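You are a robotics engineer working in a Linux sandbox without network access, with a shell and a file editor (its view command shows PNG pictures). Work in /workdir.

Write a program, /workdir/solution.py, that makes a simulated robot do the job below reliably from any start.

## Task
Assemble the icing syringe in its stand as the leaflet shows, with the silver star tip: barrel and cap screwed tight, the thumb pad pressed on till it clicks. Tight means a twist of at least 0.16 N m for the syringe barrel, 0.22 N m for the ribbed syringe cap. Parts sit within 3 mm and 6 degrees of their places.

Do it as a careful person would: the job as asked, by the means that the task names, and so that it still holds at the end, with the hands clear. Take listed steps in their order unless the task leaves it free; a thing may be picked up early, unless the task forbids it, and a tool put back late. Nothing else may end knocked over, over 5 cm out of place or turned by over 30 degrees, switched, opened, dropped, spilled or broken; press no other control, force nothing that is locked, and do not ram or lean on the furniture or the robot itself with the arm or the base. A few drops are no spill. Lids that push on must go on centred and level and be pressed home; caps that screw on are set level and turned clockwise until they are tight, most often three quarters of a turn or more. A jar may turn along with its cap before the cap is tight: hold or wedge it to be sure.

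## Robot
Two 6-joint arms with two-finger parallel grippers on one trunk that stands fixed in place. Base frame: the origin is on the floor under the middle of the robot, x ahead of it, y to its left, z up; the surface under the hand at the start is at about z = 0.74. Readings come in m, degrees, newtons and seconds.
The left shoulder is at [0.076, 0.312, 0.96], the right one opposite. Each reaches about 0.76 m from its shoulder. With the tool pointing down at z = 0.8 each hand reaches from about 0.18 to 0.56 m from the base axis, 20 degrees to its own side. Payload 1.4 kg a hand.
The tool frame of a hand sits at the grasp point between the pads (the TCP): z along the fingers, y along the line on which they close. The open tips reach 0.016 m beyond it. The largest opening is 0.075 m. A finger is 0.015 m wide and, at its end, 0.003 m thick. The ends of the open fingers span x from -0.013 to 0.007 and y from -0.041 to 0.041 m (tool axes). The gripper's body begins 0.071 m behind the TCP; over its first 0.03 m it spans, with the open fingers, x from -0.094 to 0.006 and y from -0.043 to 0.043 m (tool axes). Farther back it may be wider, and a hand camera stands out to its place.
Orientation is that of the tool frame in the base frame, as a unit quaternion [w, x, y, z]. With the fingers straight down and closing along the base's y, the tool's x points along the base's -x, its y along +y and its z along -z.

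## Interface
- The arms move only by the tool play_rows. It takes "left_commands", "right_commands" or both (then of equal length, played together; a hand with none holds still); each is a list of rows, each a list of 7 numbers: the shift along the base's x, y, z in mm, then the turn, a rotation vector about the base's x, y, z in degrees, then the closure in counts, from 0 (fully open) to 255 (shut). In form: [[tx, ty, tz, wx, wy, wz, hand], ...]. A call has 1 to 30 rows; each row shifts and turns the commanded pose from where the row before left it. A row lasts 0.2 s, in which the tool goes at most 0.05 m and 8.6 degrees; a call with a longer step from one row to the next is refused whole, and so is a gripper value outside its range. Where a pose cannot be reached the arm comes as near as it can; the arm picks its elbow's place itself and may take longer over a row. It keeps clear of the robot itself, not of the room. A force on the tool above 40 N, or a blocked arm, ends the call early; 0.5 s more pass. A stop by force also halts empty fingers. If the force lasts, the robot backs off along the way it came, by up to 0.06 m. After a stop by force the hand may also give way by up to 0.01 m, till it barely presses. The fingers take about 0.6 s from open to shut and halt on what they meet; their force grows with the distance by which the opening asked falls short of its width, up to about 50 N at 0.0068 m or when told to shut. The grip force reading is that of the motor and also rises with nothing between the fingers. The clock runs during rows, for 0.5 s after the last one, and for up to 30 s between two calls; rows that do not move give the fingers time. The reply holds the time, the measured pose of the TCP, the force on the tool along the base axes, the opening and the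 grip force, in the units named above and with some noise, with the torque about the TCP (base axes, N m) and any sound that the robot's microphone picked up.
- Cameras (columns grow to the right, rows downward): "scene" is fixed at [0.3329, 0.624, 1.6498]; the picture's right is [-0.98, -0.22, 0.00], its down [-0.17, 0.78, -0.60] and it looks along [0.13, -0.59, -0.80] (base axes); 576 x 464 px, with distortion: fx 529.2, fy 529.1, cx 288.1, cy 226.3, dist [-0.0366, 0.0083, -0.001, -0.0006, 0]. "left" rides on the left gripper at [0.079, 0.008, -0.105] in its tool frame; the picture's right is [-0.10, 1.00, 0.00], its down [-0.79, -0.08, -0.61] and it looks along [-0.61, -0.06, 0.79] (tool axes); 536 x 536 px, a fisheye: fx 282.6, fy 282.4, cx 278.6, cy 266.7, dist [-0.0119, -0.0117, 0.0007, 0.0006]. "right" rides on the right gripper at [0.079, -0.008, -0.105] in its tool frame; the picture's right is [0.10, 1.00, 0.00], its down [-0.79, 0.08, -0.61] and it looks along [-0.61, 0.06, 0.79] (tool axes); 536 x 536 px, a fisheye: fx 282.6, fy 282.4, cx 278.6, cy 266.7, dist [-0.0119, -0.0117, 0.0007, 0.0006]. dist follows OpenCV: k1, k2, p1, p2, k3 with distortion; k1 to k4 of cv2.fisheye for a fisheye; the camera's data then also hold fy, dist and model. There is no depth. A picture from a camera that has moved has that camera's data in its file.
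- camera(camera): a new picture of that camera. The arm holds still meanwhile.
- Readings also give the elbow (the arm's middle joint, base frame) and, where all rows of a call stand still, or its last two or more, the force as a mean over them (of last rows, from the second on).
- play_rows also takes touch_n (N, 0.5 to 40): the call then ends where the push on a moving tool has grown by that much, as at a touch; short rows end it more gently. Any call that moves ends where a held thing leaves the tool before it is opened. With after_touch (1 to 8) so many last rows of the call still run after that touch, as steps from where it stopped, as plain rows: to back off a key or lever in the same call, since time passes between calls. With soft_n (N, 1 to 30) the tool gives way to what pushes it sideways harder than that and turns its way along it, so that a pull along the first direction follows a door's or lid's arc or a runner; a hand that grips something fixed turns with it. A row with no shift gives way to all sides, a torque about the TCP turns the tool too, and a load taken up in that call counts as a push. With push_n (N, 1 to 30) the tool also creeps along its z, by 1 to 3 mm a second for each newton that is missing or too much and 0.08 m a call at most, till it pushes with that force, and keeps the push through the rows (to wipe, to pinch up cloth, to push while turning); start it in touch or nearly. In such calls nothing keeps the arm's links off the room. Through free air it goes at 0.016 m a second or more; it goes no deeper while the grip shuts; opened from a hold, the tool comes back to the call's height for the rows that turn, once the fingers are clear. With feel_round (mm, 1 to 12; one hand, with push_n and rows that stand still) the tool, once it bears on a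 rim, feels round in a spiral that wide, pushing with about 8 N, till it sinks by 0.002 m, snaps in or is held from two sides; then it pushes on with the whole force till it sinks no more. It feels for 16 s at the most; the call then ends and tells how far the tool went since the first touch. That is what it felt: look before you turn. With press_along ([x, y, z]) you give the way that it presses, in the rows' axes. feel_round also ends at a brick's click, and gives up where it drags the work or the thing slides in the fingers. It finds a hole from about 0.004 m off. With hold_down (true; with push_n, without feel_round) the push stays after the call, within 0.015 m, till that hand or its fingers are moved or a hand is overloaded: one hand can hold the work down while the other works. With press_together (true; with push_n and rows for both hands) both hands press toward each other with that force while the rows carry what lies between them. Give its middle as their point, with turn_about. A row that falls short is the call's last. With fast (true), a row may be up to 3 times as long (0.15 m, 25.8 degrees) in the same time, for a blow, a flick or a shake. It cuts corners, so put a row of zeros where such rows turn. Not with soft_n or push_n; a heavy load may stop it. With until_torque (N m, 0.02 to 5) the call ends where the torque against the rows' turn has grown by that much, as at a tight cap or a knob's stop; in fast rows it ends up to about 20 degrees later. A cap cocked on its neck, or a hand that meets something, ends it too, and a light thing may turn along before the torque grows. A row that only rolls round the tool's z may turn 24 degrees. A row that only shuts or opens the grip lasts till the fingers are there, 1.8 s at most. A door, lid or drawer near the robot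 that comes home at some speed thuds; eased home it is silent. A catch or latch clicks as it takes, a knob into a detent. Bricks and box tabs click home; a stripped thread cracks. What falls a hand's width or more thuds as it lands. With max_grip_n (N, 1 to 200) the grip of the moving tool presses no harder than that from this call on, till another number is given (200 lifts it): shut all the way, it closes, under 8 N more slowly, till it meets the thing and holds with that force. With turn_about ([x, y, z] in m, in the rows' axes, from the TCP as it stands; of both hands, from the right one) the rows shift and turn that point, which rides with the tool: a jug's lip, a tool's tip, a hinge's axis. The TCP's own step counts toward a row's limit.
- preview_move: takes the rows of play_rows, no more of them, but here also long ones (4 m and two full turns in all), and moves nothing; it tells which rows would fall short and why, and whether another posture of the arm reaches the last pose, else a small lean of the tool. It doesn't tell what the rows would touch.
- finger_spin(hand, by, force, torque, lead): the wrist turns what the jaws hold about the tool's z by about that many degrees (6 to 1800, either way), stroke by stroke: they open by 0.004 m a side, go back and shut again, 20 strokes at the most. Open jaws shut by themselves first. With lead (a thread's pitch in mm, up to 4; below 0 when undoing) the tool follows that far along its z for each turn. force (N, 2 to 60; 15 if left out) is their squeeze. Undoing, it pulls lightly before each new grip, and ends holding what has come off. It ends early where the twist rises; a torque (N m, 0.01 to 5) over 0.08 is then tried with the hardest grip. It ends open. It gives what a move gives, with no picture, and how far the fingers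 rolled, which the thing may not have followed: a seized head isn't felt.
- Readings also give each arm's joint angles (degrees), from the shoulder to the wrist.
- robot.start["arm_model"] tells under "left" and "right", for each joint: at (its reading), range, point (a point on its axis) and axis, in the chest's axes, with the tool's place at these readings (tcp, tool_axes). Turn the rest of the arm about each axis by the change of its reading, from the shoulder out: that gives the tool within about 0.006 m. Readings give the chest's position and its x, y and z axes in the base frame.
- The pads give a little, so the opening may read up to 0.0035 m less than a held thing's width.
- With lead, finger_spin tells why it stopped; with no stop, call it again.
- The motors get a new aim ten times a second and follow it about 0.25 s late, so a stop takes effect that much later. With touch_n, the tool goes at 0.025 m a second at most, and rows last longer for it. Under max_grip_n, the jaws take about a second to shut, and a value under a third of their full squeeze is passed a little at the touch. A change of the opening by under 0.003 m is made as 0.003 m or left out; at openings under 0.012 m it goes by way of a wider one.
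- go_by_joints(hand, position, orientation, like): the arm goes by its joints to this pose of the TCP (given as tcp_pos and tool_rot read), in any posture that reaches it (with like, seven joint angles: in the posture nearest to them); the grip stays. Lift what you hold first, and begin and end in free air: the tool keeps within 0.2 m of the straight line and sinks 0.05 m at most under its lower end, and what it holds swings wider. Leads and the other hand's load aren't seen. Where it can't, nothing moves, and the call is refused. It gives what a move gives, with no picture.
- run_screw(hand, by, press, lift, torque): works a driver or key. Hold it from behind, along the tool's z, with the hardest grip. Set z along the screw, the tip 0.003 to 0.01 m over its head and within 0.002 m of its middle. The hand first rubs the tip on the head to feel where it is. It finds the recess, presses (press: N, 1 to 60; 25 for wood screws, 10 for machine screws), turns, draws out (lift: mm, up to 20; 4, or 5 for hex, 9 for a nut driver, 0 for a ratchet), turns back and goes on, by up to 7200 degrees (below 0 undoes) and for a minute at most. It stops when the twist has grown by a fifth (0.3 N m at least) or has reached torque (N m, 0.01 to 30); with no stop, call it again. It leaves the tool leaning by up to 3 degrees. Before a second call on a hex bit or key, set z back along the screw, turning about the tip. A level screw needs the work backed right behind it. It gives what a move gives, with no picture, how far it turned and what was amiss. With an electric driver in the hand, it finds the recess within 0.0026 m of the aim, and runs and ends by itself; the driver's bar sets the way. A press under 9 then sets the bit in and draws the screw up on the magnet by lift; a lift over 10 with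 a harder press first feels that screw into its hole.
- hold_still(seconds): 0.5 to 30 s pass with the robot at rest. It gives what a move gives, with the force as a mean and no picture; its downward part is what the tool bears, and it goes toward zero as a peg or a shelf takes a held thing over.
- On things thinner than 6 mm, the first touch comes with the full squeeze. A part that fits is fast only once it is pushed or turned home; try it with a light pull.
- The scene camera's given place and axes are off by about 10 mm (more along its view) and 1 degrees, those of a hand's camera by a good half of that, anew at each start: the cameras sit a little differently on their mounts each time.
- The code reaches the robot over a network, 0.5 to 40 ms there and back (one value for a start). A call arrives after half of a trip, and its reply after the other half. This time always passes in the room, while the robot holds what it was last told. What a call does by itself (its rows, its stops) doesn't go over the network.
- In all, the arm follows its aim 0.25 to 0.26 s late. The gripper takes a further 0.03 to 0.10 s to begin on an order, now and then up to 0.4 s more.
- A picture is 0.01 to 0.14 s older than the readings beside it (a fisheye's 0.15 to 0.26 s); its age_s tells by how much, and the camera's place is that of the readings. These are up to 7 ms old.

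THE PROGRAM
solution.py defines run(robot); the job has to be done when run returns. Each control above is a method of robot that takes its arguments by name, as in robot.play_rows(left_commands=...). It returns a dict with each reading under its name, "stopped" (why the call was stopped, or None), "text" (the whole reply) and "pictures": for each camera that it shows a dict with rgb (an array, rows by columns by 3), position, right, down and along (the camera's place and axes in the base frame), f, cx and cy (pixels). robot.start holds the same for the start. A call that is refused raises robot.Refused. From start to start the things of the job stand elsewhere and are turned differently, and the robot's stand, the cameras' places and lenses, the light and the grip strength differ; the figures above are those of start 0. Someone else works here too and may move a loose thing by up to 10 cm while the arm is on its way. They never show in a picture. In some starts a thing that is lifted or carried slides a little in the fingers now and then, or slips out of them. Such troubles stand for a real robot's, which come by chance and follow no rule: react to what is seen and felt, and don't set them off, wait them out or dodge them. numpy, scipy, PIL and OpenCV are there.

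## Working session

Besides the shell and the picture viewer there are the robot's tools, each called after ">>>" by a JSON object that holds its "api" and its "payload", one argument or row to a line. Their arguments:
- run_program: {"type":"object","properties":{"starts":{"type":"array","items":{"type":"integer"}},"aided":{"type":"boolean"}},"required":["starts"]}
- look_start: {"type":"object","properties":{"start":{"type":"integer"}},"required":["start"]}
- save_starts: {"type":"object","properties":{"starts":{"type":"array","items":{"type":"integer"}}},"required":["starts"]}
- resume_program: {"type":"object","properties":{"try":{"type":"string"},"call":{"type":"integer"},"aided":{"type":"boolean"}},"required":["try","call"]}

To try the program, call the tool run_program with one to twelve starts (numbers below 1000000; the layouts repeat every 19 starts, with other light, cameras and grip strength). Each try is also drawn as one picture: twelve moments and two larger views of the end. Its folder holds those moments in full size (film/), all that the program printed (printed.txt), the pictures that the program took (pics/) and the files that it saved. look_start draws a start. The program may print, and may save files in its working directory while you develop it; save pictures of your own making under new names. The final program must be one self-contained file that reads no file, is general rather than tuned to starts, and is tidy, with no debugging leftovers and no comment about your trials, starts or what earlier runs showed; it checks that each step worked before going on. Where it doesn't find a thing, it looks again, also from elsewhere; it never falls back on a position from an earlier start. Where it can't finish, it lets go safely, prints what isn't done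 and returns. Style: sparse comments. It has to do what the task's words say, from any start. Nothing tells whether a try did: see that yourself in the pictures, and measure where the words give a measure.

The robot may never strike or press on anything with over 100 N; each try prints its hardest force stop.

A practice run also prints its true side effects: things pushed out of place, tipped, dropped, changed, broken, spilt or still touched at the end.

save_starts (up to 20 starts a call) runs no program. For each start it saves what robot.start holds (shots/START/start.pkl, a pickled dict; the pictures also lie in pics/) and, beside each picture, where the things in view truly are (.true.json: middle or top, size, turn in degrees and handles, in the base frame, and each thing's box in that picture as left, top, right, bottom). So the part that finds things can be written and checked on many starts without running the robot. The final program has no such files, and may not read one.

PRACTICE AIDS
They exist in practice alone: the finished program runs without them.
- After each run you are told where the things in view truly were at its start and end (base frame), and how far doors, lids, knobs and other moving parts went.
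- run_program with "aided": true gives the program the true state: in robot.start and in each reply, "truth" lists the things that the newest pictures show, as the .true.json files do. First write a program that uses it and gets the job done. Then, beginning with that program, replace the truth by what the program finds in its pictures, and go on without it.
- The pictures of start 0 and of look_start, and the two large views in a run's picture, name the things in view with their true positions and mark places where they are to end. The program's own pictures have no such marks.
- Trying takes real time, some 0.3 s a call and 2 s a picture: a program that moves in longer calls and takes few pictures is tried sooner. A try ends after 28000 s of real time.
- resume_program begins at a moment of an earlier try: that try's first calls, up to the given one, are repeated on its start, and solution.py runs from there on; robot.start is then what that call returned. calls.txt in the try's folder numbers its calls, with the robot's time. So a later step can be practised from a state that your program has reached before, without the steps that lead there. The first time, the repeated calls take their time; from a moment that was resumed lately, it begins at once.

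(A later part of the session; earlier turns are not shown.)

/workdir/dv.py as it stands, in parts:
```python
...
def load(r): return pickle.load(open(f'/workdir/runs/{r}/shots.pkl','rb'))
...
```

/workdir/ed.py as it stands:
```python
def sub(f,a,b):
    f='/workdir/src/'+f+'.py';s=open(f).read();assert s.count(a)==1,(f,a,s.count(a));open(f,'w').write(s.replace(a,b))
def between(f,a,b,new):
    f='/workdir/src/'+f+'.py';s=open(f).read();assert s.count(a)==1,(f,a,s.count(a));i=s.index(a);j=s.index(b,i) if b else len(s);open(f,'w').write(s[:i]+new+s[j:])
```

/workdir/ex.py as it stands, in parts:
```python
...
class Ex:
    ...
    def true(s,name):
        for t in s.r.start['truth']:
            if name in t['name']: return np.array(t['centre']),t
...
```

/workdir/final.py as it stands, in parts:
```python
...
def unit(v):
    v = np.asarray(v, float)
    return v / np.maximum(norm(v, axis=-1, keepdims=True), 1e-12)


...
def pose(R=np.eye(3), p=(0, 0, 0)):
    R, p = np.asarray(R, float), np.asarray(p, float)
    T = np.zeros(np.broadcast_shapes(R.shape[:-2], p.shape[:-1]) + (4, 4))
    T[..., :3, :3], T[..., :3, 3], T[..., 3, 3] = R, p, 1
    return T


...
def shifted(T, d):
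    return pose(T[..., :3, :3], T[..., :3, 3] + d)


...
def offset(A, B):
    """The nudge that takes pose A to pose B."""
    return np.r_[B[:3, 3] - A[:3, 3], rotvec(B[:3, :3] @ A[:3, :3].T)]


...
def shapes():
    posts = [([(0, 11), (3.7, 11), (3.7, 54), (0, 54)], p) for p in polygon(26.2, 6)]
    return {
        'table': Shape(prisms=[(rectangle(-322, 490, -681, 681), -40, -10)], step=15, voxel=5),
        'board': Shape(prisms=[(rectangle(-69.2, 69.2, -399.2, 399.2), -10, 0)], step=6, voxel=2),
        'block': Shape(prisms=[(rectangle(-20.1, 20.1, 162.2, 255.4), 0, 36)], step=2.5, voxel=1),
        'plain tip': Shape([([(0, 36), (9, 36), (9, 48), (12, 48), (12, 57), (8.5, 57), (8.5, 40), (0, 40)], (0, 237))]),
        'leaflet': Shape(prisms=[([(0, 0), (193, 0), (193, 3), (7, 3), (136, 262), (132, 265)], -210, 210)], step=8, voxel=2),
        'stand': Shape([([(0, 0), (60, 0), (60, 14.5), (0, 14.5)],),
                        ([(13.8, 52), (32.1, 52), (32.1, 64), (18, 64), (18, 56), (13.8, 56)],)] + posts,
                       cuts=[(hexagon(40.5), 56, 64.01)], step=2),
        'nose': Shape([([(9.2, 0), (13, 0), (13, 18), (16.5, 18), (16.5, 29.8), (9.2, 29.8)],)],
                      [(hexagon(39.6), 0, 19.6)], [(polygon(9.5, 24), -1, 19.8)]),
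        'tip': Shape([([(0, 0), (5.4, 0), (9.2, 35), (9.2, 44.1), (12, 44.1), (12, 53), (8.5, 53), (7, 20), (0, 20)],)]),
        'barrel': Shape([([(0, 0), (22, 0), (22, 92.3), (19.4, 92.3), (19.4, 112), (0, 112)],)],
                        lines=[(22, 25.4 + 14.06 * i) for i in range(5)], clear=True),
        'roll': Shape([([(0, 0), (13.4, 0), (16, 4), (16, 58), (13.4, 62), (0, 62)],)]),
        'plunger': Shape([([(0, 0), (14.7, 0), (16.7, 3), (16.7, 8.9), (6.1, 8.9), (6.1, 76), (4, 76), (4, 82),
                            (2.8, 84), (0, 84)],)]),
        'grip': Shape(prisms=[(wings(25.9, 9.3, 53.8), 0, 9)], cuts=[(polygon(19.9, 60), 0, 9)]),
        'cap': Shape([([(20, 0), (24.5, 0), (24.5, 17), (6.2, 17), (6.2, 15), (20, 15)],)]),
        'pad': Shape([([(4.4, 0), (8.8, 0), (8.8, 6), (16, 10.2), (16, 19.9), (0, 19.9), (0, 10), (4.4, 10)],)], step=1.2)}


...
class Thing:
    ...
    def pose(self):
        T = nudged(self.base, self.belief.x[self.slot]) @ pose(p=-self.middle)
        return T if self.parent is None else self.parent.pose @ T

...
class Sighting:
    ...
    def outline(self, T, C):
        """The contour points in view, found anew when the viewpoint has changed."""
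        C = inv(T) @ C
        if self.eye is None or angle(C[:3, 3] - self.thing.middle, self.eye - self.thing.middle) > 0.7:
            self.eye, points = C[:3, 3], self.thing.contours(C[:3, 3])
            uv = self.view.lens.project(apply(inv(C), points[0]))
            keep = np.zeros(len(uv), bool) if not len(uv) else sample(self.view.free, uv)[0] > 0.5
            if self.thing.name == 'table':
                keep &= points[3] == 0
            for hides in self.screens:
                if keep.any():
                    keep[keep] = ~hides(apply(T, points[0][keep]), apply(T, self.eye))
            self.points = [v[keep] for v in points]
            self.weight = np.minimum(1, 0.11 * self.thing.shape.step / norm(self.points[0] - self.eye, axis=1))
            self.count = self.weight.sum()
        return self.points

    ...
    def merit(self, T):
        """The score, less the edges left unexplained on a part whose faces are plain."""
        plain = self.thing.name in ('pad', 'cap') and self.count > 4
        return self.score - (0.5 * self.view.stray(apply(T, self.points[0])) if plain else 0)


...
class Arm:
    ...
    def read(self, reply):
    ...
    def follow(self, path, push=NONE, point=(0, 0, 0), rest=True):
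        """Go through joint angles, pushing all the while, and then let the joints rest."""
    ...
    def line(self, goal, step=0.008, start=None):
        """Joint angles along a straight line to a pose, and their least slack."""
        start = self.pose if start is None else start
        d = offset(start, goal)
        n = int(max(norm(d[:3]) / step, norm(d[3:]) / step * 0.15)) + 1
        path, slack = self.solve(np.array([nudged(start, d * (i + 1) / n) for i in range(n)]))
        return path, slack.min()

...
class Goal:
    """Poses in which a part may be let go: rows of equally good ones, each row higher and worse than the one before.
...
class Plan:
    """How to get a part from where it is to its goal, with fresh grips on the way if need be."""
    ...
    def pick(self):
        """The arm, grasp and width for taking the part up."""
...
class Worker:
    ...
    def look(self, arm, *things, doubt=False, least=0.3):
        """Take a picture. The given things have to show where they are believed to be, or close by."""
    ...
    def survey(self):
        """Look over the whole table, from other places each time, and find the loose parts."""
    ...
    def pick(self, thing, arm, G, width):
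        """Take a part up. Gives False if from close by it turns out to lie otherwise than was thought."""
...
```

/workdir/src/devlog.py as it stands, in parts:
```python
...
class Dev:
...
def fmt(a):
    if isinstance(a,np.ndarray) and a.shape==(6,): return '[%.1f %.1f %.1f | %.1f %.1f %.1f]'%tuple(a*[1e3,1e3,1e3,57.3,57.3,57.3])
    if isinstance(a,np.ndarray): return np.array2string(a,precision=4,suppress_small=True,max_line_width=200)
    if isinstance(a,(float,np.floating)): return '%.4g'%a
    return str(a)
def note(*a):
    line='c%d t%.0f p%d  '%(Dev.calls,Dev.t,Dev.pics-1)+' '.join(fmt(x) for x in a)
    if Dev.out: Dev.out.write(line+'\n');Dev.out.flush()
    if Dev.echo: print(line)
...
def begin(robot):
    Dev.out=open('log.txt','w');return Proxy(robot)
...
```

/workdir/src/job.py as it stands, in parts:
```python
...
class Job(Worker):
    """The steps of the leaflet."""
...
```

```bash
cd /workdir && grep -hE "MODE|TEXT" runs/055_*/log.txt | cut -c1-190
```

```text
c32 t80 p14     TEXT play_rows stopped in row 1 (left hand): the held thing left the tool; the commanded pose is now the measured one stopped in row 1 (left hand): the held thing left the to
c47 t104 p19  MODE (0.0335, 0.0302, 0.0268) 33.9/0.0 30.1/1.3 26.9/0.1 26.9/0.2 26.9/0.1 26.9/0.1 [15.0 0.1 27.7 | -0.2 0.5 0.2]
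c78 t150 p28  MODE (0.0335, 0.0302, 0.0268) 33.9/0.0 30.7/0.1 26.9/0.1 the roll is not where it was 26.9/0.1
c109 t191 p36  MODE (0.0335, 0.0302, 0.0268) 33.9/0.1 30.7/0.0 26.9/0.4 26.9/1.0 26.9/0.4 26.9/0.9 [-0.0 -0.1 0.0 | 0.0 0.0 -0.2]
c142 t239 p45  MODE (0.0335, 0.0302, 0.0268) 33.9/0.0 29.8/0.0 26.9/0.1 the roll is not where it was 26.9/0.0
c32 t79 p14     TEXT play_rows stopped in row 1 (left hand): the held thing left the tool; the commanded pose is now the measured one stopped in row 1 (left hand): the held thing left the to
c46 t98 p19  MODE (0.0335, 0.0302, 0.0268) 34.1/0.0 30.2/1.2 26.7/4.1 26.7/4.5 26.7/3.7 26.7/4.7 [0.0 -0.1 -0.0 | -0.0 -0.0 -0.1]
c58 t115 p23     TEXT play_rows stopped in row 9 (left hand): the held thing left the tool; the commanded pose is now the measured one stopped in row 9 (left hand): the held thing left the t
c74 t136 p26  MODE (0.0335, 0.0302, 0.0268) 33.7/0.0 28.3/1.3 26.9/3.6 27.0/3.1 the left arm was stopped on its way 26.9/3.3
c88 t153 p29     TEXT play_rows stopped in row 1 (left hand): the held thing left the tool; the commanded pose is now the measured one stopped in row 1 (left hand): the held thing left the t
c89 t154 p29     TEXT go_by_joints stopped (left hand): the held thing left the tool; the commanded pose is now the measured one stopped (left hand): the held thing left the tool; the comman
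c103 t173 p34  MODE (0.0335, 0.0302, 0.0268) 34.1/0.1 30.2/1.4 26.9/3.5 26.9/3.7 26.9/3.4 26.9/3.3 [-0.0 -0.0 -0.0 | 0.1 0.1 0.0]
c112 t186 p37     TEXT play_rows stopped in row 1 (left hand): the held thing left the tool; the commanded pose is now the measured one stopped in row 1 (left hand): the held thing left the 
c127 t206 p42  MODE (0.0335, 0.0302, 0.0268) 33.9/0.3 30.0/1.0 26.7/3.6 26.7/2.9 26.7/4.0 26.7/3.7 [-0.1 -0.0 0.1 | -0.0 -0.2 -0.0]
c34 t87 p14     TEXT play_rows stopped in row 1 (left hand): the held thing left the tool; the commanded pose is now the measured one stopped in row 1 (left hand): the held thing left the to
c48 t106 p19  MODE (0.0335, 0.0302, 0.0268) 34.0/0.2 30.0/1.0 26.7/3.4 26.7/4.0 26.7/3.3 26.7/3.1 [-0.0 -0.0 0.0 | 0.1 -0.0 -0.0]
c71 t135 p27  MODE (0.0335, 0.0302, 0.0268) 33.8/0.1 31.5/0.1 27.0/2.4 27.0/3.1 27.0/3.2 27.0/3.1 [-0.0 -0.0 -0.1 | -0.1 0.1 -0.0]
c81 t147 p30     TEXT play_rows stopped in row 1 (left hand): the held thing left the tool; the commanded pose is now the measured one stopped in row 1 (left hand): the held thing left the t
c94 t164 p32     TEXT go_by_joints stopped (left hand): the held thing left the tool; the commanded pose is now the measured one stopped (left hand): the held thing left the tool; the comman
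c97 t167 p33  MODE (0.0335, 0.0302, 0.0268) 34.0/0.0 30.5/2.3 27.0/3.2 the left arm cannot go straight on 27.0/3.1
c109 t183 p36     TEXT play_rows stopped in row 1 (left hand): the held thing left the tool; the commanded pose is now the measured one stopped in row 1 (left hand): the held thing left the 
c111 t185 p36     TEXT play_rows stopped in row 1 (left hand): the held thing left the tool; the commanded pose is now the measured one stopped in row 1 (left hand): the held thing left the 
c125 t203 p41  MODE (0.0335, 0.0302, 0.0268) 34.0/0.0 30.0/1.3 26.7/4.1 26.7/4.1 26.7/4.3 26.7/4.2 [0.1 -0.0 -0.2 | 0.1 0.0 -0.2]
c46 t101 p19  MODE (0.0335, 0.0302, 0.0268) 34.1/0.0 30.2/1.2 26.5/4.8 26.5/4.2 26.5/4.3 26.5/4.4 [0.0 0.0 0.0 | 0.1 0.1 0.1]
c56 t114 p22     TEXT play_rows stopped in row 1 (left hand): the held thing left the tool; the commanded pose is now the measured one stopped in row 1 (left hand): the held thing left the t
c71 t135 p27  MODE (0.0335, 0.0302, 0.0268) 33.3/0.0 30.7/0.1 25.5/2.4 25.5/3.5 25.5/3.0 25.5/3.0 [0.1 0.0 -0.0 | 0.0 0.1 0.1]
c104 t183 p37  MODE (0.0335, 0.0302, 0.0268) 33.5/0.0 30.7/0.1 25.5/2.6 25.5/3.0 25.5/3.1 25.5/2.9 [0.1 0.0 -0.3 | -0.0 -0.3 0.1] the roll is not where it was 25.5/2.8
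c115 t200 p40     TEXT play_rows stopped in row 1 (left hand): the held thing left the tool; the commanded pose is now the measured one stopped in row 1 (left hand): the held thing left the 
c130 t222 p45  MODE (0.0335, 0.0302, 0.0268) 33.5/0.0 30.7/0.3 25.2/4.5 25.2/4.5 25.2/4.3 25.2/3.9 [0.2 0.0 -0.2 | -0.1 -0.0 0.1]
```

```bash
cd /workdir && cat > x_grip2.py <<'EOF'
import sys,os
os.environ['OMP_NUM_THREADS']=os.environ['OPENBLAS_NUM_THREADS']='1'
sys.path[:0]=['/workdir/src']
from devlog import *
from job import *
import job,work
LIMITS=[1]*8+[1.5]*8+[2]*6+[3]*6
class Done(Exception): pass
def run(robot):
    robot=begin(robot);w=Job(robot);w.survey();roll=w.scene['roll']
    plain=Arm.set_gap;rng=np.random.default_rng(1)
    def state(arm): return '%.1f/%.1f'%(arm.gap*1e3,arm.reply[arm.side+'_grasp_force'])
    def size(): return [(t['size'],round(t['centre'][2],3)) for t in Dev.last['truth'] if 'roll' in t['name']]
    def set_gap(arm,gap,newtons=200):
        if gap: return plain(arm,gap,newtons)
        print([t for t in Dev.last['truth'] if 'roll' in t['name']],file=Dev.out)
        here=arm.pose
        for n in LIMITS:
            plain(arm,rng.uniform(0.040,0.047));out=[state(arm)];t=Dev.t
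            plain(arm,0,n);out+=[state(arm),'%.1fs'%(Dev.t-t)]
            for dz in (0.012,0.012,0.012):
                arm.follow(arm.line(shifted(here,dz*Z),0.004)[0]);out.append(state(arm))
            out.append(size())
            arm.follow(arm.line(here,0.004)[0]);out.append(state(arm))
            note('MODE',n,*out)
        plain(arm,0.046)
        raise Done
    Arm.set_gap=set_gap
    arm,G,width=Plan(w.scene,roll,Goal(roll.pose[None,None],0.03)).pick()
    with suppress(Done): w.pick(roll,arm,G,width)
EOF
cp x_grip2.py solution.py; python -c "
import json,glob
d=json.load(open(glob.glob('shots/0/pics/*scene.true.json')[0]) if glob.glob('shots/0/pics/*scene.true.json') else open(glob.glob('shots/0/**/*.true.json',recursive=True)[0]))
print([t for t in (d if isinstance(d,list) else d['things']) if 'roll' in t['name']])"
```

```text
[{'name': 'chilled buttercream roll', 'centre': [0.458, 0.329, 0.781], 'size': [0.032, 0.032, 0.062], 'yaw': 102.0, 'tilt': 0, 'foot_top_z': [0.75, 0.812], 'box': [248, 372, 269, 401]}]
```

>>> {"api": "run_program", "payload": {
  "starts": [51,77,75],
  "aided": true
}}

```text
start 51: the program ran to its end; ended at 332 s after 200 calls; force stops 0; side effects: syringe cream broken; picture: runs/056_start51/film.png
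truly, at the start (base frame, m): syringe stand middle [0.502, 0.077, 0.782], turned 85.0 degrees; six-sided syringe nose middle [0.591, 0.27, 0.765], turned -168.0 degrees; collared star tip middle [0.619, 0.198, 0.749], turned -128.0 degrees; chilled buttercream roll middle [0.466, 0.479, 0.781], turned -60.0 degrees; syringe plunger middle [0.379, 0.275, 0.751], turned 79.0 degrees; winged finger grip middle [0.45, -0.058, 0.754], turned -86.0 degrees; syringe barrel middle [0.55, 0.456, 0.772], turned 139.0 degrees; ribbed syringe cap middle [0.534, -0.236, 0.758], turned -22.0 degrees; thumb pad middle [0.545, -0.314, 0.751], turned -28.0 degrees; collared plain tip middle [0.522, 0.337, 0.781], turned -90.0 degrees; syringe parts board middle [0.522, 0.1, 0.763], turned -90.0 degrees
truly, at the end (base frame, m): syringe stand middle [0.502, 0.077, 0.782], turned 85.0 degrees; six-sided syringe nose middle [0.591, 0.27, 0.765], turned -168.0 degrees; collared star tip middle [0.619, 0.198, 0.749], turned -128.0 degrees; chilled buttercream roll middle [0.456, 0.472, 0.781], turned -56.0 degrees; syringe plunger middle [0.379, 0.275, 0.751], turned 79.0 degrees; winged finger grip middle [0.45, -0.058, 0.754], turned -86.0 degrees; syringe barrel middle [0.55, 0.456, 0.772], turned 139.0 degrees; ribbed syringe cap middle [0.534, -0.236, 0.758], turned -22.0 degrees; thumb pad middle [0.545, -0.314, 0.751], turned -28.0 degrees; collared plain tip middle [0.522, 0.337, 0.78], turned -90.0 degrees; syringe parts board middle [0.522, 0.1, 0.763], turned -90.0 degrees

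start 77: the program ran to its end; ended at 345 s after 199 calls; force stops 0; side effects: syringe cream broken; picture: runs/056_start77/film.png
truly, at the start (base frame, m): syringe stand middle [0.507, 0.015, 0.782], turned -179.0 degrees; six-sided syringe nose middle [0.573, 0.199, 0.765], turned 12.0 degrees; collared star tip middle [0.477, 0.221, 0.776], turned 9.0 degrees; chilled buttercream roll middle [0.562, 0.369, 0.781], turned -111.0 degrees; syringe plunger middle [0.515, -0.355, 0.792], turned 176.0 degrees; winged finger grip middle [0.559, -0.204, 0.754], turned -79.0 degrees; syringe barrel middle [0.46, 0.32, 0.772], turned 109.0 degrees; ribbed syringe cap middle [0.522, -0.3, 0.758], turned -90.0 degrees; thumb pad middle [0.59, -0.324, 0.76], turned -45.0 degrees; collared plain tip middle [0.522, 0.237, 0.781], turned -90.0 degrees
truly, at the end (base frame, m): syringe stand middle [0.507, 0.015, 0.782], turned -179.0 degrees; six-sided syringe nose middle [0.573, 0.199, 0.765], turned 12.0 degrees; collared star tip middle [0.477, 0.221, 0.776], turned 9.0 degrees; chilled buttercream roll middle [0.534, 0.361, 0.781], turned -105.0 degrees; syringe plunger middle [0.515, -0.355, 0.792], turned 176.0 degrees; winged finger grip middle [0.559, -0.204, 0.754], turned -79.0 degrees; syringe barrel middle [0.458, 0.322, 0.772], turned 116.0 degrees; ribbed syringe cap middle [0.522, -0.3, 0.758], turned -90.0 degrees; thumb pad middle [0.59, -0.324, 0.76], turned -45.0 degrees; collared plain tip middle [0.522, 0.237, 0.78], turned -90.0 degrees; syringe parts board middle [0.522, 0.0, 0.763], turned -90.0 degrees

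start 75: the program ran to its end; ended at 346 s after 200 calls; force stops 0; side effects: none; picture: runs/056_start75/film.png
truly, at the start (base frame, m): syringe stand middle [0.522, -0.1, 0.782], turned -90.0 degrees; six-sided syringe nose middle [0.587, 0.155, 0.765], turned -6.0 degrees; collared star tip middle [0.44, 0.271, 0.766], turned 25.0 degrees; chilled buttercream roll middle [0.542, 0.275, 0.781], turned 146.0 degrees; syringe plunger middle [0.554, -0.208, 0.792], turned -110.0 degrees; winged finger grip middle [0.487, -0.259, 0.754], turned -81.0 degrees; syringe barrel middle [0.507, 0.199, 0.772], turned -169.0 degrees; ribbed syringe cap middle [0.486, -0.373, 0.758], turned -112.0 degrees; thumb pad middle [0.59, -0.478, 0.76], turned -127.0 degrees; collared plain tip middle [0.522, 0.137, 0.781], turned -90.0 degrees
truly, at the end (base frame, m): syringe stand middle [0.522, -0.1, 0.782], turned -90.0 degrees; six-sided syringe nose middle [0.587, 0.155, 0.765], turned -6.0 degrees; collared star tip middle [0.44, 0.271, 0.766], turned 25.0 degrees; chilled buttercream roll middle [0.513, 0.278, 0.781], turned 159.0 degrees; syringe plunger middle [0.554, -0.208, 0.792], turned -110.0 degrees; winged finger grip middle [0.487, -0.259, 0.754], turned -81.0 degrees; syringe barrel middle [0.507, 0.196, 0.772], turned -80.0 degrees; ribbed syringe cap middle [0.486, -0.373, 0.758], turned -112.0 degrees; thumb pad middle [0.59, -0.478, 0.76], turned -127.0 degrees; collared plain tip middle [0.522, 0.137, 0.78], turned -90.0 degrees; syringe parts board middle [0.522, -0.1, 0.763], turned -90.0 degrees
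```

```bash
cd /workdir && for d in runs/056_*; do echo $d; grep -hE "MODE|TEXT" $d/log.txt | sed -E 's/^c[0-9]+ t[0-9]+ p[0-9]+ +//; s/\[\(\[0.032, 0.032, 0.062\], //; s/\)\]//; s/MODE //' | cut -c1-100; done
```

```text
runs/056_start51
1 42.9/0.1 30.1/0.5 1.7s 30.1/0.7 30.1/1.0 30.1/1.3 0.794 30.1/1.1
TEXT play_rows stopped in row 1 (left hand): the held thing left the tool; the commanded pose is now
1 47.4/0.0 29.4/1.1 2.9s 29.4/1.1 29.4/1.3 29.4/1.3 0.792 29.4/1.1
1 40.6/0.0 28.8/1.9 1.5s 29.1/0.9 29.1/1.4 29.1/1.7 0.792 29.1/1.4
1 47.0/0.0 28.5/7.2 1.7s 27.5/3.3 27.5/3.0 27.5/2.6 0.792 27.5/2.7
1 42.6/0.1 29.8/0.5 1.5s 29.8/1.2 29.8/1.2 29.8/1.0 0.794 29.8/1.6
1 42.9/0.0 29.8/10.2 1.3s 27.2/3.6 27.5/3.0 27.2/3.1 0.793 27.5/3.7
1 46.4/0.1 26.6/6.3 2.3s 26.2/4.6 26.2/4.7 26.2/4.8 0.792 26.2/5.0
1 43.2/0.0 27.5/6.9 1.5s 26.9/3.4 26.9/3.6 26.9/3.2 0.791 26.9/3.9
1.5 44.2/0.0 28.5/1.2 1.7s 28.5/2.3 28.5/2.4 28.5/1.7 0.793 28.5/2.0
1.5 40.6/0.1 28.8/1.4 1.4s 28.8/1.6 28.8/0.9 28.8/1.5 0.793 28.8/1.6
1.5 45.8/0.1 27.8/9.6 1.8s 26.6/3.9 26.6/3.1 26.6/3.3 0.793 26.6/4.2
1.5 43.5/0.0 27.5/5.0 1.5s 27.2/2.5 27.2/2.5 27.2/3.1 0.792 27.2/3.1
1.5 42.2/0.0 27.2/4.9 1.5s 26.9/2.4 26.9/2.9 26.9/3.4 0.793 26.9/3.2
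1.5 46.1/0.0 28.5/1.2 2.0s 28.5/1.2 28.5/1.5 28.5/1.9 0.793 28.5/1.9
1.5 42.6/0.0 29.8/1.5 1.5s 29.8/1.7 29.8/1.1 29.8/1.4 0.792 29.8/1.9
1.5 42.9/0.1 26.2/4.1 2.2s 26.2/4.8 26.2/4.1 26.2/4.3 0.792 26.2/4.5
2 41.3/0.1 28.5/1.5 1.5s 28.5/1.4 28.5/1.8 28.5/1.3 0.793 28.8/1.7
2 42.6/0.1 26.6/4.8 1.5s 26.6/3.3 26.6/3.8 26.6/3.5 0.792 26.6/4.2
2 41.6/0.0 28.8/1.3 1.5s 28.8/1.8 28.8/2.2 28.8/1.6 0.794 28.8/1.3
2 41.9/0.0 29.1/0.7 1.5s 25.3/6.4 25.3/6.2 25.3/6.5 0.792 24.3/3.4
2 45.4/0.0 26.2/4.8 1.7s 26.2/3.2 26.2/3.4 26.2/3.0 0.792 26.2/2.9
2 42.2/0.0 26.2/4.6 1.5s 25.9/4.2 25.9/3.9 25.9/3.3 0.793 25.9/3.9
3 42.9/0.1 27.5/1.8 1.7s 24.3/7.4 24.3/7.6 24.3/7.1 0.791 21.4/3.7
3 46.4/0.0 23.4/7.3 1.9s 23.0/4.8 23.0/5.6 23.0/4.8 0.793 23.0/4.3
3 47.0/0.0 21.8/20.0 2.6s 21.8/7.1 21.8/7.0 21.8/7.1 0.792 21.8/6.9
3 44.8/0.1 23.0/7.1 1.9s 22.7/4.3 22.7/4.3 22.7/4.7 0.792 22.7/4.7
3 43.8/0.1 23.4/10.2 1.9s 21.4/5.0 21.8/7.2 21.8/6.8 0.79 21.8/7.6
3 41.6/0.1 23.4/8.7 1.7s 22.7/4.7 22.7/4.7 22.7/4.1 0.789 22.7/4.9
runs/056_start75
1 42.8/0.0 30.2/0.8 1.5s 30.2/1.9 30.6/2.1 30.6/2.0 0.792 30.2/1.9
1 46.4/0.1 31.0/1.8 1.7s 31.0/2.8 31.0/1.9 31.0/2.8 0.787 31.0/2.4
1 41.0/0.0 31.3/2.2 1.3s 31.3/1.3 31.3/1.3 31.3/1.3 0.79 26.6/3.5
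1 46.8/0.1 29.2/1.6 1.8s 29.2/1.0 29.2/1.5 29.2/1.3 0.791 29.2/2.2
1 42.1/0.0 30.2/1.7 1.3s 30.2/1.1 30.2/1.7 30.2/1.0 0.788 26.6/4.0
1 42.5/0.1 31.0/1.7 1.6s 31.0/1.0 31.0/1.5 31.0/1.9 0.79 31.0/1.0
1 46.1/0.1 30.2/1.3 1.7s 30.2/1.3 30.2/1.1 30.2/1.6 0.789 30.2/1.5
1 43.2/0.1 30.6/1.4 1.5s 30.2/1.4 30.2/0.9 30.2/0.8 0.79 30.2/1.3
1.5 43.6/0.1 28.8/1.5 1.6s 28.8/1.6 28.8/1.7 28.8/1.3 0.79 28.8/1.6
1.5 40.7/0.1 31.0/0.7 1.3s 31.0/2.3 31.0/1.2 31.0/1.6 0.793 26.3/4.1
1.5 45.4/0.1 29.5/1.2 1.9s 29.5/1.2 29.5/1.7 29.5/1.5 0.79 24.8/14.3
1.5 44.3/0.1 28.4/0.9 1.7s 28.4/1.7 28.4/1.1 28.4/1.5 0.792 28.4/1.5
1.5 42.5/0.0 26.6/6.2 1.5s 25.9/2.0 25.9/1.9 25.9/2.0 0.791 25.9/2.3
1.5 45.0/0.1 26.6/2.2 1.8s 26.6/1.9 26.6/1.1 26.6/1.7 0.792 26.6/1.2
TEXT play_rows stopped in row 6 (left hand): the held thing left the tool; the commanded pose is now
1.5 41.8/0.1 27.0/1.3 1.5s 20.5/5.0 20.5/5.2 20.5/5.3 0.782 0.0/39.3
1.5 43.2/0.0 22.3/5.6 2.0s 22.0/3.5 22.0/3.9 22.0/2.8 0.791 18.7/17.5
TEXT play_rows stopped in row 4 (left hand): the held thing left the tool; the commanded pose is now
2 40.3/0.0 22.0/2.2 1.9s 0.0/0.2 0.0/1.2 0.0/0.6 0.781 0.0/0.2
2 42.8/0.1 0.0/0.1 3.1s 0.0/0.1 0.0/0.0 0.0/0.0 0.781 0.0/0.0
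2 41.0/0.1 0.0/25.7 3.1s 0.0/26.2 0.0/26.2 0.0/26.2 0.781 0.0/26.3
2 41.4/0.1 0.0/21.6 3.1s 0.0/22.1 0.0/22.6 0.0/22.4 0.781 0.0/22.0
2 45.4/0.1 0.0/3.4 3.3s 0.0/3.8 0.0/4.2 0.0/3.5 0.781 0.0/4.1
2 41.8/0.1 0.0/16.8 3.3s 0.0/16.3 0.0/16.7 0.0/16.8 0.781 0.0/16.7
3 43.2/0.1 1.1/0.1 3.1s 1.1/0.1 1.1/0.0 1.1/0.0 0.781 0.0/39.0
3 46.1/0.1 0.0/25.7 3.5s 0.0/25.4 0.0/25.8 0.0/25.5 0.781 0.0/25.9
3 46.4/0.2 0.0/39.3 3.3s 0.0/39.2 0.0/38.8 0.0/39.3 0.781 0.0/39.2
3 44.6/0.0 0.0/0.1 3.2s 0.0/0.1 0.0/0.1 0.0/0.1 0.781 0.0/0.1
3 43.9/0.0 0.0/28.2 3.4s 0.0/28.1 0.0/28.2 0.0/27.8 0.781 0.0/28.1
3 42.5/0.1 0.7/0.1 2.9s 0.7/0.1 0.7/0.0 0.7/0.0 0.781 0.7/0.0
runs/056_start77
1 42.9/0.1 30.4/1.1 1.5s 30.2/1.2 30.2/0.5 30.2/0.7 0.792 30.2/0.4
1 47.3/0.1 29.4/1.0 2.0s 29.4/1.5 29.4/1.0 29.4/1.3 0.793 29.4/1.4
1 40.3/0.1 29.1/2.4 1.3s 28.9/2.1 28.9/1.9 28.9/1.5 0.791 28.9/1.0
1 46.8/0.1 27.3/3.0 2.2s 27.3/2.7 27.3/3.2 27.3/3.2 0.79 27.3/3.0
1 42.4/0.0 29.4/0.7 1.7s 29.4/0.9 29.4/1.8 29.4/1.8 0.791 29.4/1.5
1 42.4/0.1 29.6/0.8 1.6s 29.9/0.7 29.9/1.0 29.9/0.5 0.792 29.9/1.8
1 45.8/0.1 29.9/0.5 1.7s 30.2/1.0 29.9/1.0 30.2/1.5 0.79 30.2/1.9
1 43.2/0.1 31.2/1.0 1.5s 31.2/0.6 31.2/1.1 31.2/1.6 0.79 26.8/3.8
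1.5 43.9/0.1 26.5/18.6 2.0s 24.4/5.9 24.4/5.5 24.4/5.1 0.794 24.7/5.2
1.5 40.6/0.2 27.8/0.9 1.6s 27.8/0.7 27.8/1.4 27.8/1.6 0.793 27.8/1.1
1.5 45.0/0.1 25.2/17.6 2.4s 23.4/5.7 23.7/5.7 23.7/5.6 0.794 23.7/5.0
1.5 43.7/0.1 27.8/0.7 1.7s 23.7/5.4 23.7/4.5 23.7/4.8 0.79 23.7/4.8
1.5 42.6/0.1 24.7/4.5 1.7s 24.2/2.5 24.2/1.9 24.2/3.0 0.79 24.2/3.1
1.5 45.2/0.0 24.4/4.8 2.0s 23.9/2.5 23.9/2.4 23.9/2.3 0.788 23.9/2.3
1.5 42.1/0.0 22.4/5.9 2.3s 21.8/4.6 21.8/4.9 21.8/4.0 0.79 21.8/4.1
1.5 42.9/0.1 24.2/1.4 1.9s 24.2/1.5 24.2/0.9 24.2/1.6 0.788 24.2/1.8
TEXT play_rows stopped in row 6 (left hand): the held thing left the tool; the commanded pose is now
2 41.1/0.0 22.6/1.4 2.0s 0.0/0.0 0.0/0.2 0.0/0.1 0.782 0.0/0.1
2 42.6/0.1 0.0/0.0 3.1s 0.0/0.0 0.0/0.0 0.0/0.2 0.782 0.0/0.0
2 41.9/0.1 0.0/10.5 3.2s 0.0/10.3 0.0/10.2 0.0/10.2 0.781 0.0/10.5
2 42.1/0.1 0.0/39.2 3.0s 0.0/39.1 0.0/39.2 0.0/39.4 0.782 0.0/40.0
2 45.8/0.0 0.0/0.1 3.3s 0.0/0.0 0.0/0.0 0.0/0.1 0.781 0.0/0.0
2 41.3/0.0 0.0/19.7 3.1s 0.0/19.6 0.0/20.4 0.0/19.4 0.782 0.0/19.7
3 43.2/0.1 0.0/24.4 3.2s 0.0/24.3 0.0/24.0 0.0/24.2 0.782 0.0/23.6
3 46.3/0.0 0.0/39.1 3.3s 0.0/39.1 0.0/39.2 0.0/39.7 0.781 0.0/39.7
3 46.5/0.0 0.0/14.9 3.3s 0.0/15.5 0.0/15.0 0.0/15.2 0.782 0.0/15.3
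3 44.7/0.1 0.0/15.9 3.3s 0.0/15.9 0.0/16.2 0.0/15.7 0.781 0.0/16.1
3 43.9/0.0 0.0/28.4 3.3s 0.0/28.5 0.0/28.4 0.0/28.2 0.781 0.0/28.4
3 41.9/0.1 0.0/0.1 3.1s 0.0/0.0 0.0/0.0 0.0/0.1 0.781 0.0/0.0
```

```bash
cd /workdir && cp sol_dev.py solution.py; grep -n "TEXT" runs/056_start51/log.txt | cut -c1-60; grep -n "MODE" runs/056_start51/log.txt | head -2 | cut -c1-40; grep -E "^c(273|278|286) " runs/052_start74/log.txt | cut -c1-150; cat t34.py; python t34.py 052_start74:roll:60 052_start74:roll:62 052_start74:roll:63 052_start74:roll:64
```

```text
100:c38 t92 p14     TEXT play_rows stopped in row 1 (left ha
99:c36 t89 p14  MODE 1 42.9/0.1 30.1/0.5
105:c43 t98 p14  MODE 1 47.4/0.0 29.4/1.
c273 t486 p60        fit 0 0.5131
c273 t486 p61     see l tab0.90/78 boa0.82/122 lea0.67/120 sta0.49/53 nos0.09/86 tip0.57/73 bar0.39/209 rol0.55/126 plu0.59/105 gri0.76/89 cap0.70/63 
c273 t486 p61        guess roll 0.5458 0.5608 0.5608 127.8 [-1.0 -1.0 -0.5 | -0.6 0.9 0.0]
c273 t486 p61        guess roll 0.5458 0.5293 0.5293 130.1 [0.6 -0.3 -0.7 | 0.3 -0.7 -0.1]
c273 t486 p61        guess roll 0.5458 0.646 0.646 124.8 [0.4 -0.8 -0.1 | -1.2 -0.3 -0.0]
c273 t486 p61        guess roll 0.5458 0.6422 0.6422 126 [0.9 0.4 -0.7 | 0.9 -1.5 -0.1]
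c273 t486 p61        guess roll 0.5458 0.5395 0.5395 134 [0.2 -0.7 0.6 | -2.1 0.9 -0.0]
c273 t486 p61        guess roll 0.5458 0.6147 0.6147 119.9 [-0.1 -0.4 -1.6 | 0.4 -1.2 0.4]
c273 t486 p61     watch roll 0.5458 127
c273 t486 p61        guess stand 0.4883 0.4868 0.4868 55.39 [0.2 -0.0 -0.0 | -0.0 0.0 -0.6]
c273 t486 p61        guess stand 0.4883 0.4868 0.4868 55.39 [0.2 -0.0 -0.0 | -0.0 0.0 -0.6]
c273 t486 p61        guess stand 0.4883 0.5063 0.5063 56.62 [0.2 -0.1 0.0 | -0.0 0.0 0.2]
c273 t486 p61        guess stand 0.4883 0.4986 0.4986 56.06 [0.1 -0.0 -0.0 | -0.0 0.0 -0.4]
c273 t486 p61        guess stand 0.4883 0.4954 0.4954 57.34 [0.2 -0.0 0.0 | -0.0 0.0 0.0]
c273 t486 p61        guess stand 0.4883 0.4895 0.4895 57.36 [0.1 -0.0 0.0 | -0.0 0.0 -0.1]
c273 t486 p61     watch stand 0.6511 53.09
c273 t486 p61        settle [1.3 -2.4 -1.5 | -1.8 -1.4 -0.3]
c278 t491 p61        fit 0 0.5318
c278 t491 p62     see l tab0.94/78 boa0.84/121 lea0.68/112 sta0.49/49 nos0.11/59 tip0.55/73 bar0.49/201 rol0.55/126 plu0.56/100 gri0.75/81 cap0.74/63 
c278 t491 p62        guess roll 0.5494 0.576 0.576 125.9 [-0.7 -0.6 -0.2 | -0.4 0.6 -0.1]
c278 t491 p62        guess roll 0.5494 0.5247 0.5247 131.1 [0.8 -0.2 -0.7 | 0.5 -1.1 -0.3]
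c278 t491 p62        guess roll 0.5494 0.6316 0.6316 122.9 [0.8 0.2 -0.2 | -0.2 -0.8 -0.1]
c278 t491 p62        guess roll 0.5494 0.6823 0.6823 126.1 [1.2 0.8 -0.2 | 0.9 -1.7 0.1]
c278 t491 p62        guess roll 0.5494 0.3973 0.3973 143.6 [1.1 0.6 -0.5 | 1.6 -1.1 -0.0]
c278 t491 p62        guess roll 0.5494 0.2948 0.2948 169.9 [0.0 0.0 -0.0 | -0.0 -0.0 -0.0]
c278 t491 p62     watch roll 0.5494 127
c278 t491 p62        guess stand 0.4868 0.4892 0.4892 50.52 [-0.0 -0.1 0.0 | 0.0 -0.0 -0.2]
c278 t491 p62        guess stand 0.4868 0.4892 0.4892 50.52 [-0.0 -0.1 0.0 | 0.0 -0.0 -0.2]
c278 t491 p62        guess stand 0.4868 0.4849 0.4849 56.16 [-0.0 -0.2 0.0 | 0.0 -0.0 -0.1]
c278 t491 p62        guess stand 0.4868 0.4752 0.4752 55.43 [0.0 -0.1 0.0 | 0.0 0.0 0.4]
c278 t491 p62        guess stand 0.4868 0.1607 0.1607 79.52 [0.0 0.0 0.0 | -0.0 0.0 -0.0]
c278 t491 p62        guess stand 0.4868 0.1631 0.1631 72.99 [0.0 0.0 0.0 | -0.0 0.0 0.0]
c278 t491 p62     watch stand 0.649 49.77
c286 t501 p62        fit 0 0.5257
c286 t501 p63     see l tab0.95/87 boa0.83/130 lea0.66/108 sta0.46/52 nos0.07/91 tip0.69/81 bar0.54/199 rol0.48/125 plu0.55/112 gri0.76/105 cap0.78/65
c286 t501 p63        guess roll 0.481 0.4888 0.4888 126 [-0.3 -0.1 -0.2 | 0.1 0.3 0.1]
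c286 t501 p63        guess roll 0.481 0.4445 0.4445 133.5 [2.0 -0.1 1.4 | -1.6 -1.4 0.2]
c286 t501 p63        guess roll 0.481 0.4935 0.4935 126 [1.0 -1.4 0.8 | -2.3 -0.8 0.2]
c286 t501 p63        guess roll 0.481 0.5023 0.5023 124.6 [1.3 -0.3 -0.6 | -0.5 -1.8 0.5]
c286 t501 p63        guess roll 0.481 0.3748 0.3748 153.4 [0.2 0.1 0.3 | -0.3 0.6 0.1]
c286 t501 p63        guess roll 0.481 0.3968 0.3968 150 [-0.6 -1.4 -0.9 | -0.6 0.8 0.2]
c286 t501 p63        guess roll 0.481 0.4888 0.4888 126 [-0.3 -0.1 -0.2 | 0.1 0.3 0.1]
c286 t501 p63        guess roll 0.481 0.4445 0.4445 133.5 [2.0 -0.1 1.4 | -1.6 -1.4 0.2]
c286 t501 p63        guess roll 0.481 0.5023 0.5023 124.6 [1.3 -0.3 -0.6 | -0.5 -1.8 0.5]
c286 t501 p63        guess roll 0.481 0.4935 0.4935 126 [1.0 -1.4 0.8 | -2.3 -0.8 0.2]
c286 t501 p63        guess roll 0.481 0.7032 0.7032 159.4 [1.5 0.9 -0.8 | 1.4 -1.7 0.8]
c286 t501 p63        guess roll 0.481 0.7164 0.7164 154.8 [1.7 1.0 -0.5 | 1.2 -1.7 1.1]
c286 t501 p63     watch roll 0.7164 154.8
c286 t501 p63  RETRY roll [-11.6 -24.2 26.3 | -40.5 21.8 0.3]
"zoomed tiles: t34.py RUN:name:n ..."
from t14 import *
tiles=[]
for a in sys.argv[1:]:
    run,name,n=a.split(':');job,arm=load(run,int(n));S=job.scene;t=S[name]
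    v=job.look(arm,t,least=0) if t.known else None
    s=v.sightings[name];uv=v.project(apply(t.pose,s.points[0]));c=(uv.min(0)+uv.max(0))/2;r=max(np.ptp(uv,axis=0))/2+14;k=330/2/r
    im=cv2.warpAffine(v.rgb[...,::-1],np.float32([[k,0,165-k*c[0]],[0,k,165-k*c[1]]]),(330,330),flags=cv2.INTER_CUBIC)
    for (u,w),kind in zip((uv-c)*k+165,s.points[3]): cv2.circle(im,(int(u+.5),int(w+.5)),1,[(0,255,0),(255,0,0),(0,255,255)][kind],-1)
    im=cv2.rotate(im,cv2.ROTATE_180);cv2.putText(im,'%s %.2f'%(n,s.score),(5,20),0,.6,(0,255,255),2);tiles.append(im)
while len(tiles)%3: tiles.append(0*im)
cv2.imwrite('v/a.png',np.vstack([np.hstack(tiles[i:i+3]) for i in range(0,len(tiles),3)]))Traceback (most recent call last):
  File "/workdir/t34.py", line 8, in <module>
    im=cv2.warpAffine(v.rgb[...,::-1],np.float32([[k,0,165-k*c[0]],[0,k,165-k*c[1]]]),(330,330),flags=cv2.INTER_CUBIC)
                      ^^^^^
AttributeError: 'View' object has no attribute 'rgb'
```

View /workdir/v/a.png

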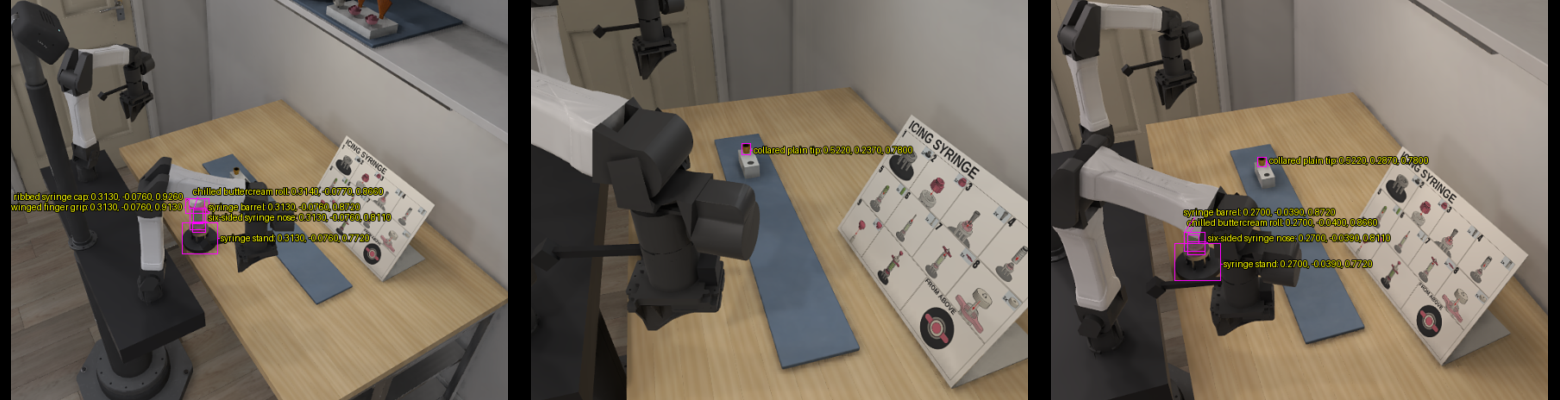

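```bash
cd /workdir && sed -i 's/v\.rgb\[/np.uint8(v.image.clip(0,255))[/' t34.py && cat t14.py | head -12 && python t34.py 052_start74:roll:60 052_start74:roll:62 052_start74:roll:63 052_start74:roll:64 052_start74:roll:74 052_start74:roll:75
```

```text
"slip recovery offline: t14.py run n:name ..."
import sys,os
os.environ['OMP_NUM_THREADS']=os.environ['OPENBLAS_NUM_THREADS']='1'
sys.path[:0]=['/workdir/src']
from devlog import *
from job import *
import devlog
rng=np.random.default_rng(1)
def load(run,n):
    b,side,pic,truth=pickle.load(open(sorted(__import__('glob').glob('/workdir/runs/%s*'%run))[0]+'/st/%03d.pkl'%n,'rb'));pic['rgb']=cv2.imdecode(pic['rgb'],1)
    job=loads(b);arm=job.scene.arms[side=='right']
    class R:
```

View /workdir/v/a.png

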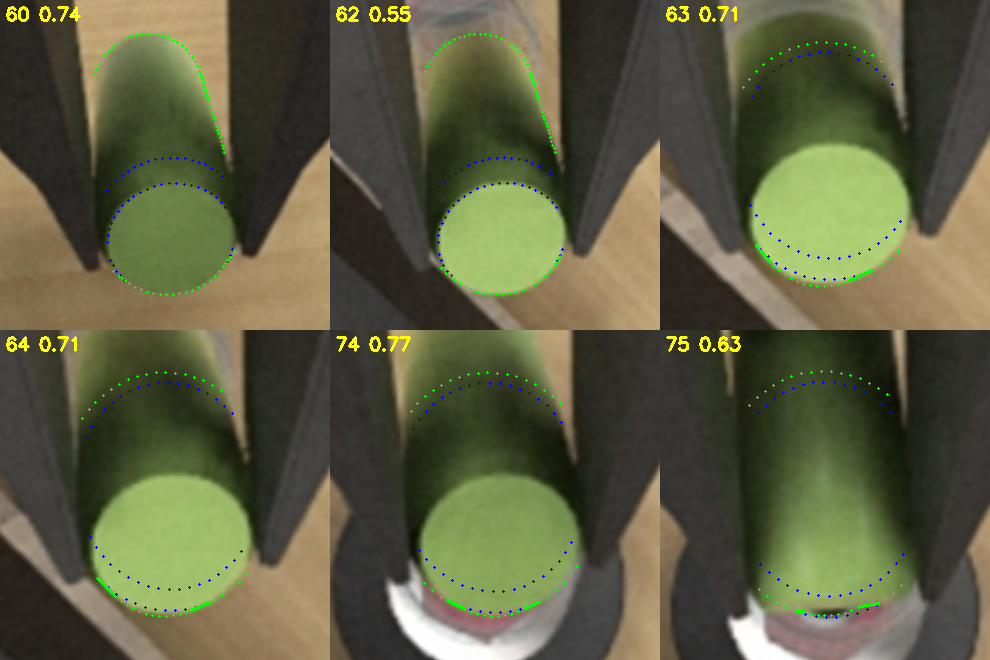

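```bash
cd /workdir && cat > t40.py <<'EOF'
"replay all watch pictures of one part: t40.py name runprefix..."
from t14 import *
import re,glob
name=sys.argv[1];shares=[];merits=[]
for pre in sys.argv[2:]:
    for d in sorted(glob.glob('runs/%s*'%pre)):
        run=d[5:];ns=sorted({int(m) for m in re.findall(r' p(\d+) +watch %s '%name,open(d+'/log.txt').read())})[:8]
        for n in ns:
            try: job,arm=load(run,n)
            except FileNotFoundError: continue
            t=job.scene[name];H=inv(arm.pose)@t.pose if arm.held is t else None
            try: v=job.look(arm,t,least=0)
            except Stuck: continue
            s=v.sightings[name];shares.append(s.score);merits.append(s.merit(t.pose))
            if H is not None:
                o=offset(H,inv(arm.pose)@t.pose)
                if norm(o[:3])>0.004 or norm(o[3:])>rad(5): print(run,n,'jump',fmt(o),'%.2f'%s.score)
print(len(shares),'score',np.percentile(shares,[0,5,25,50,75]).round(2),'merit',np.percentile(merits,[0,5,25,50,75]).round(2))
EOF
python t40.py roll 052_start74 052_start73 051_start64 051_start72 050_start52 050_start55 051_start62 052_start82 2>&1 | tail -8
cat > e1.py <<'EOF'
from ed import *
sub('belief',"in ('pad', 'cap') and self.count","in ('pad', 'cap', 'roll') and self.count")
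sub('parts',"[(0, 0), (13.4, 0), (16, 4), (16, 58), (13.4, 62), (0, 62)]","[(0, 0), (13.4, 0), (15.1, 2), (16, 5), (16, 57), (15.1, 60), (13.4, 62), (0, 62)]")
EOF
python e1.py; python t40.py roll 052_start74 052_start73 051_start64 051_start72 050_start52 050_start55 051_start62 052_start82 2>&1 | tail -8
```

```text
052_start74 63 jump [33.8 -0.8 17.3 | 0.9 46.1 0.9] 0.71
57 score [0.38 0.49 0.61 0.71 0.78] merit [0.38 0.49 0.61 0.71 0.78]
052_start74 61 jump [5.4 -0.4 4.0 | 0.2 10.2 0.6] 0.68
052_start74 62 jump [5.7 -0.6 3.5 | 0.2 10.2 1.1] 0.68
051_start72 74 jump [-67.7 -0.0 23.8 | 0.0 -88.0 0.1] 0.29
050_start52 79 jump [7.7 0.1 34.2 | -0.2 28.6 -0.7] 0.42
050_start52 80 jump [7.3 0.3 36.6 | -0.3 29.7 -0.9] 0.35
050_start55 62 jump [2.1 -0.5 6.0 | 0.0 7.2 0.4] 0.66
57 score [0.29 0.41 0.6  0.73 0.81] merit [-0.03  0.12  0.27  0.61  0.77]
```

```bash
cd /workdir && R="052_start74 052_start73 051_start64 051_start72 050_start52 050_start55 051_start62 052_start82"; cat > e1.py <<'EOF'
from ed import *
sub('belief',"in ('pad', 'cap', 'roll') and self.count","in ('pad', 'cap') and self.count")
EOF
python e1.py; echo profile only; python t40.py roll $R 2>&1 | tail -8; cat > e1.py <<'EOF'
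from ed import *
sub('belief',"""            self.weight = np.minimum(1, 0.11 * self.thing.shape.step / norm(self.points[0] - self.eye, axis=1))
""","""            ray = self.points[0] - self.eye
            across = norm(np.cross(unit(ray), self.points[1]), axis=1) if self.thing.name == 'roll' else 1
            self.weight = np.minimum(1, 0.11 * self.thing.shape.step * across / norm(ray, axis=1))
""")
EOF
python e1.py; echo profile+foreshortening; python t40.py roll $R 2>&1 | tail -8
```

```text
profile only
052_start74 61 jump [5.4 -0.4 4.0 | 0.2 10.2 0.6] 0.68
57 score [0.4  0.48 0.6  0.73 0.81] merit [0.4  0.48 0.6  0.73 0.81]
profile+foreshortening
57 score [0.41 0.49 0.6  0.75 0.83] merit [0.41 0.49 0.6  0.75 0.83]
```

```bash
cd /workdir && R="052_start74 052_start75 051_start61 051_start72 052_start82"; run(){ for n in barrel tip plunger pad; do echo -n "$n: "; python t40.py $n $R 2>&1 | tail -4; done; }; run > /tmp/a.txt & 
mkdir -p /tmp/alt && cp -r src /tmp/alt/ && sed -i "s/ if self.thing.name == 'roll' else 1$//" /tmp/alt/src/belief.py && sed "s#/workdir/src#/tmp/alt/src#" t14.py > /tmp/alt/t14.py && cp t40.py /tmp/alt/ && for n in barrel tip plunger pad; do echo -n "$n: "; python /tmp/alt/t40.py $n $R 2>&1 | tail -4; done > /tmp/b.txt; wait; cat /tmp/a.txt; echo; cat /tmp/b.txt
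```

```text
barrel: 052_start75 40 jump [37.4 -0.4 21.9 | 0.1 36.2 0.1] 0.50
051_start61 47 jump [0.9 1.4 5.0 | -0.5 -7.3 1.8] 0.53
052_start82 39 jump [0.2 4.6 1.1 | -0.2 -1.1 2.7] 0.65
40 score [0.05 0.2  0.48 0.55 0.64] merit [0.05 0.2  0.48 0.55 0.64]
tip: 36 score [0.49 0.51 0.66 0.71 0.74] merit [0.49 0.51 0.66 0.71 0.74]
plunger: 35 score [0.42 0.48 0.59 0.66 0.68] merit [0.42 0.48 0.59 0.66 0.68]
pad: 40 score [0.04 0.61 0.7  0.77 0.81] merit [0.04 0.58 0.65 0.7  0.76]

barrel: 052_start75 42 jump [-14.2 -1.1 11.9 | 1.0 -6.4 0.5] 0.43
051_start61 47 jump [0.9 1.3 5.0 | -0.5 -7.3 1.7] 0.55
052_start82 39 jump [0.2 4.5 1.1 | -0.2 -1.1 2.7] 0.63
40 score [0.05 0.2  0.48 0.56 0.64] merit [0.05 0.2  0.48 0.56 0.64]
tip: 36 score [0.5  0.54 0.67 0.71 0.73] merit [0.5  0.54 0.67 0.71 0.73]
plunger: 35 score [0.43 0.49 0.59 0.66 0.69] merit [0.43 0.49 0.59 0.66 0.69]
pad: 40 score [0.04 0.59 0.7  0.77 0.81] merit [0.04 0.56 0.65 0.7  0.77]
```

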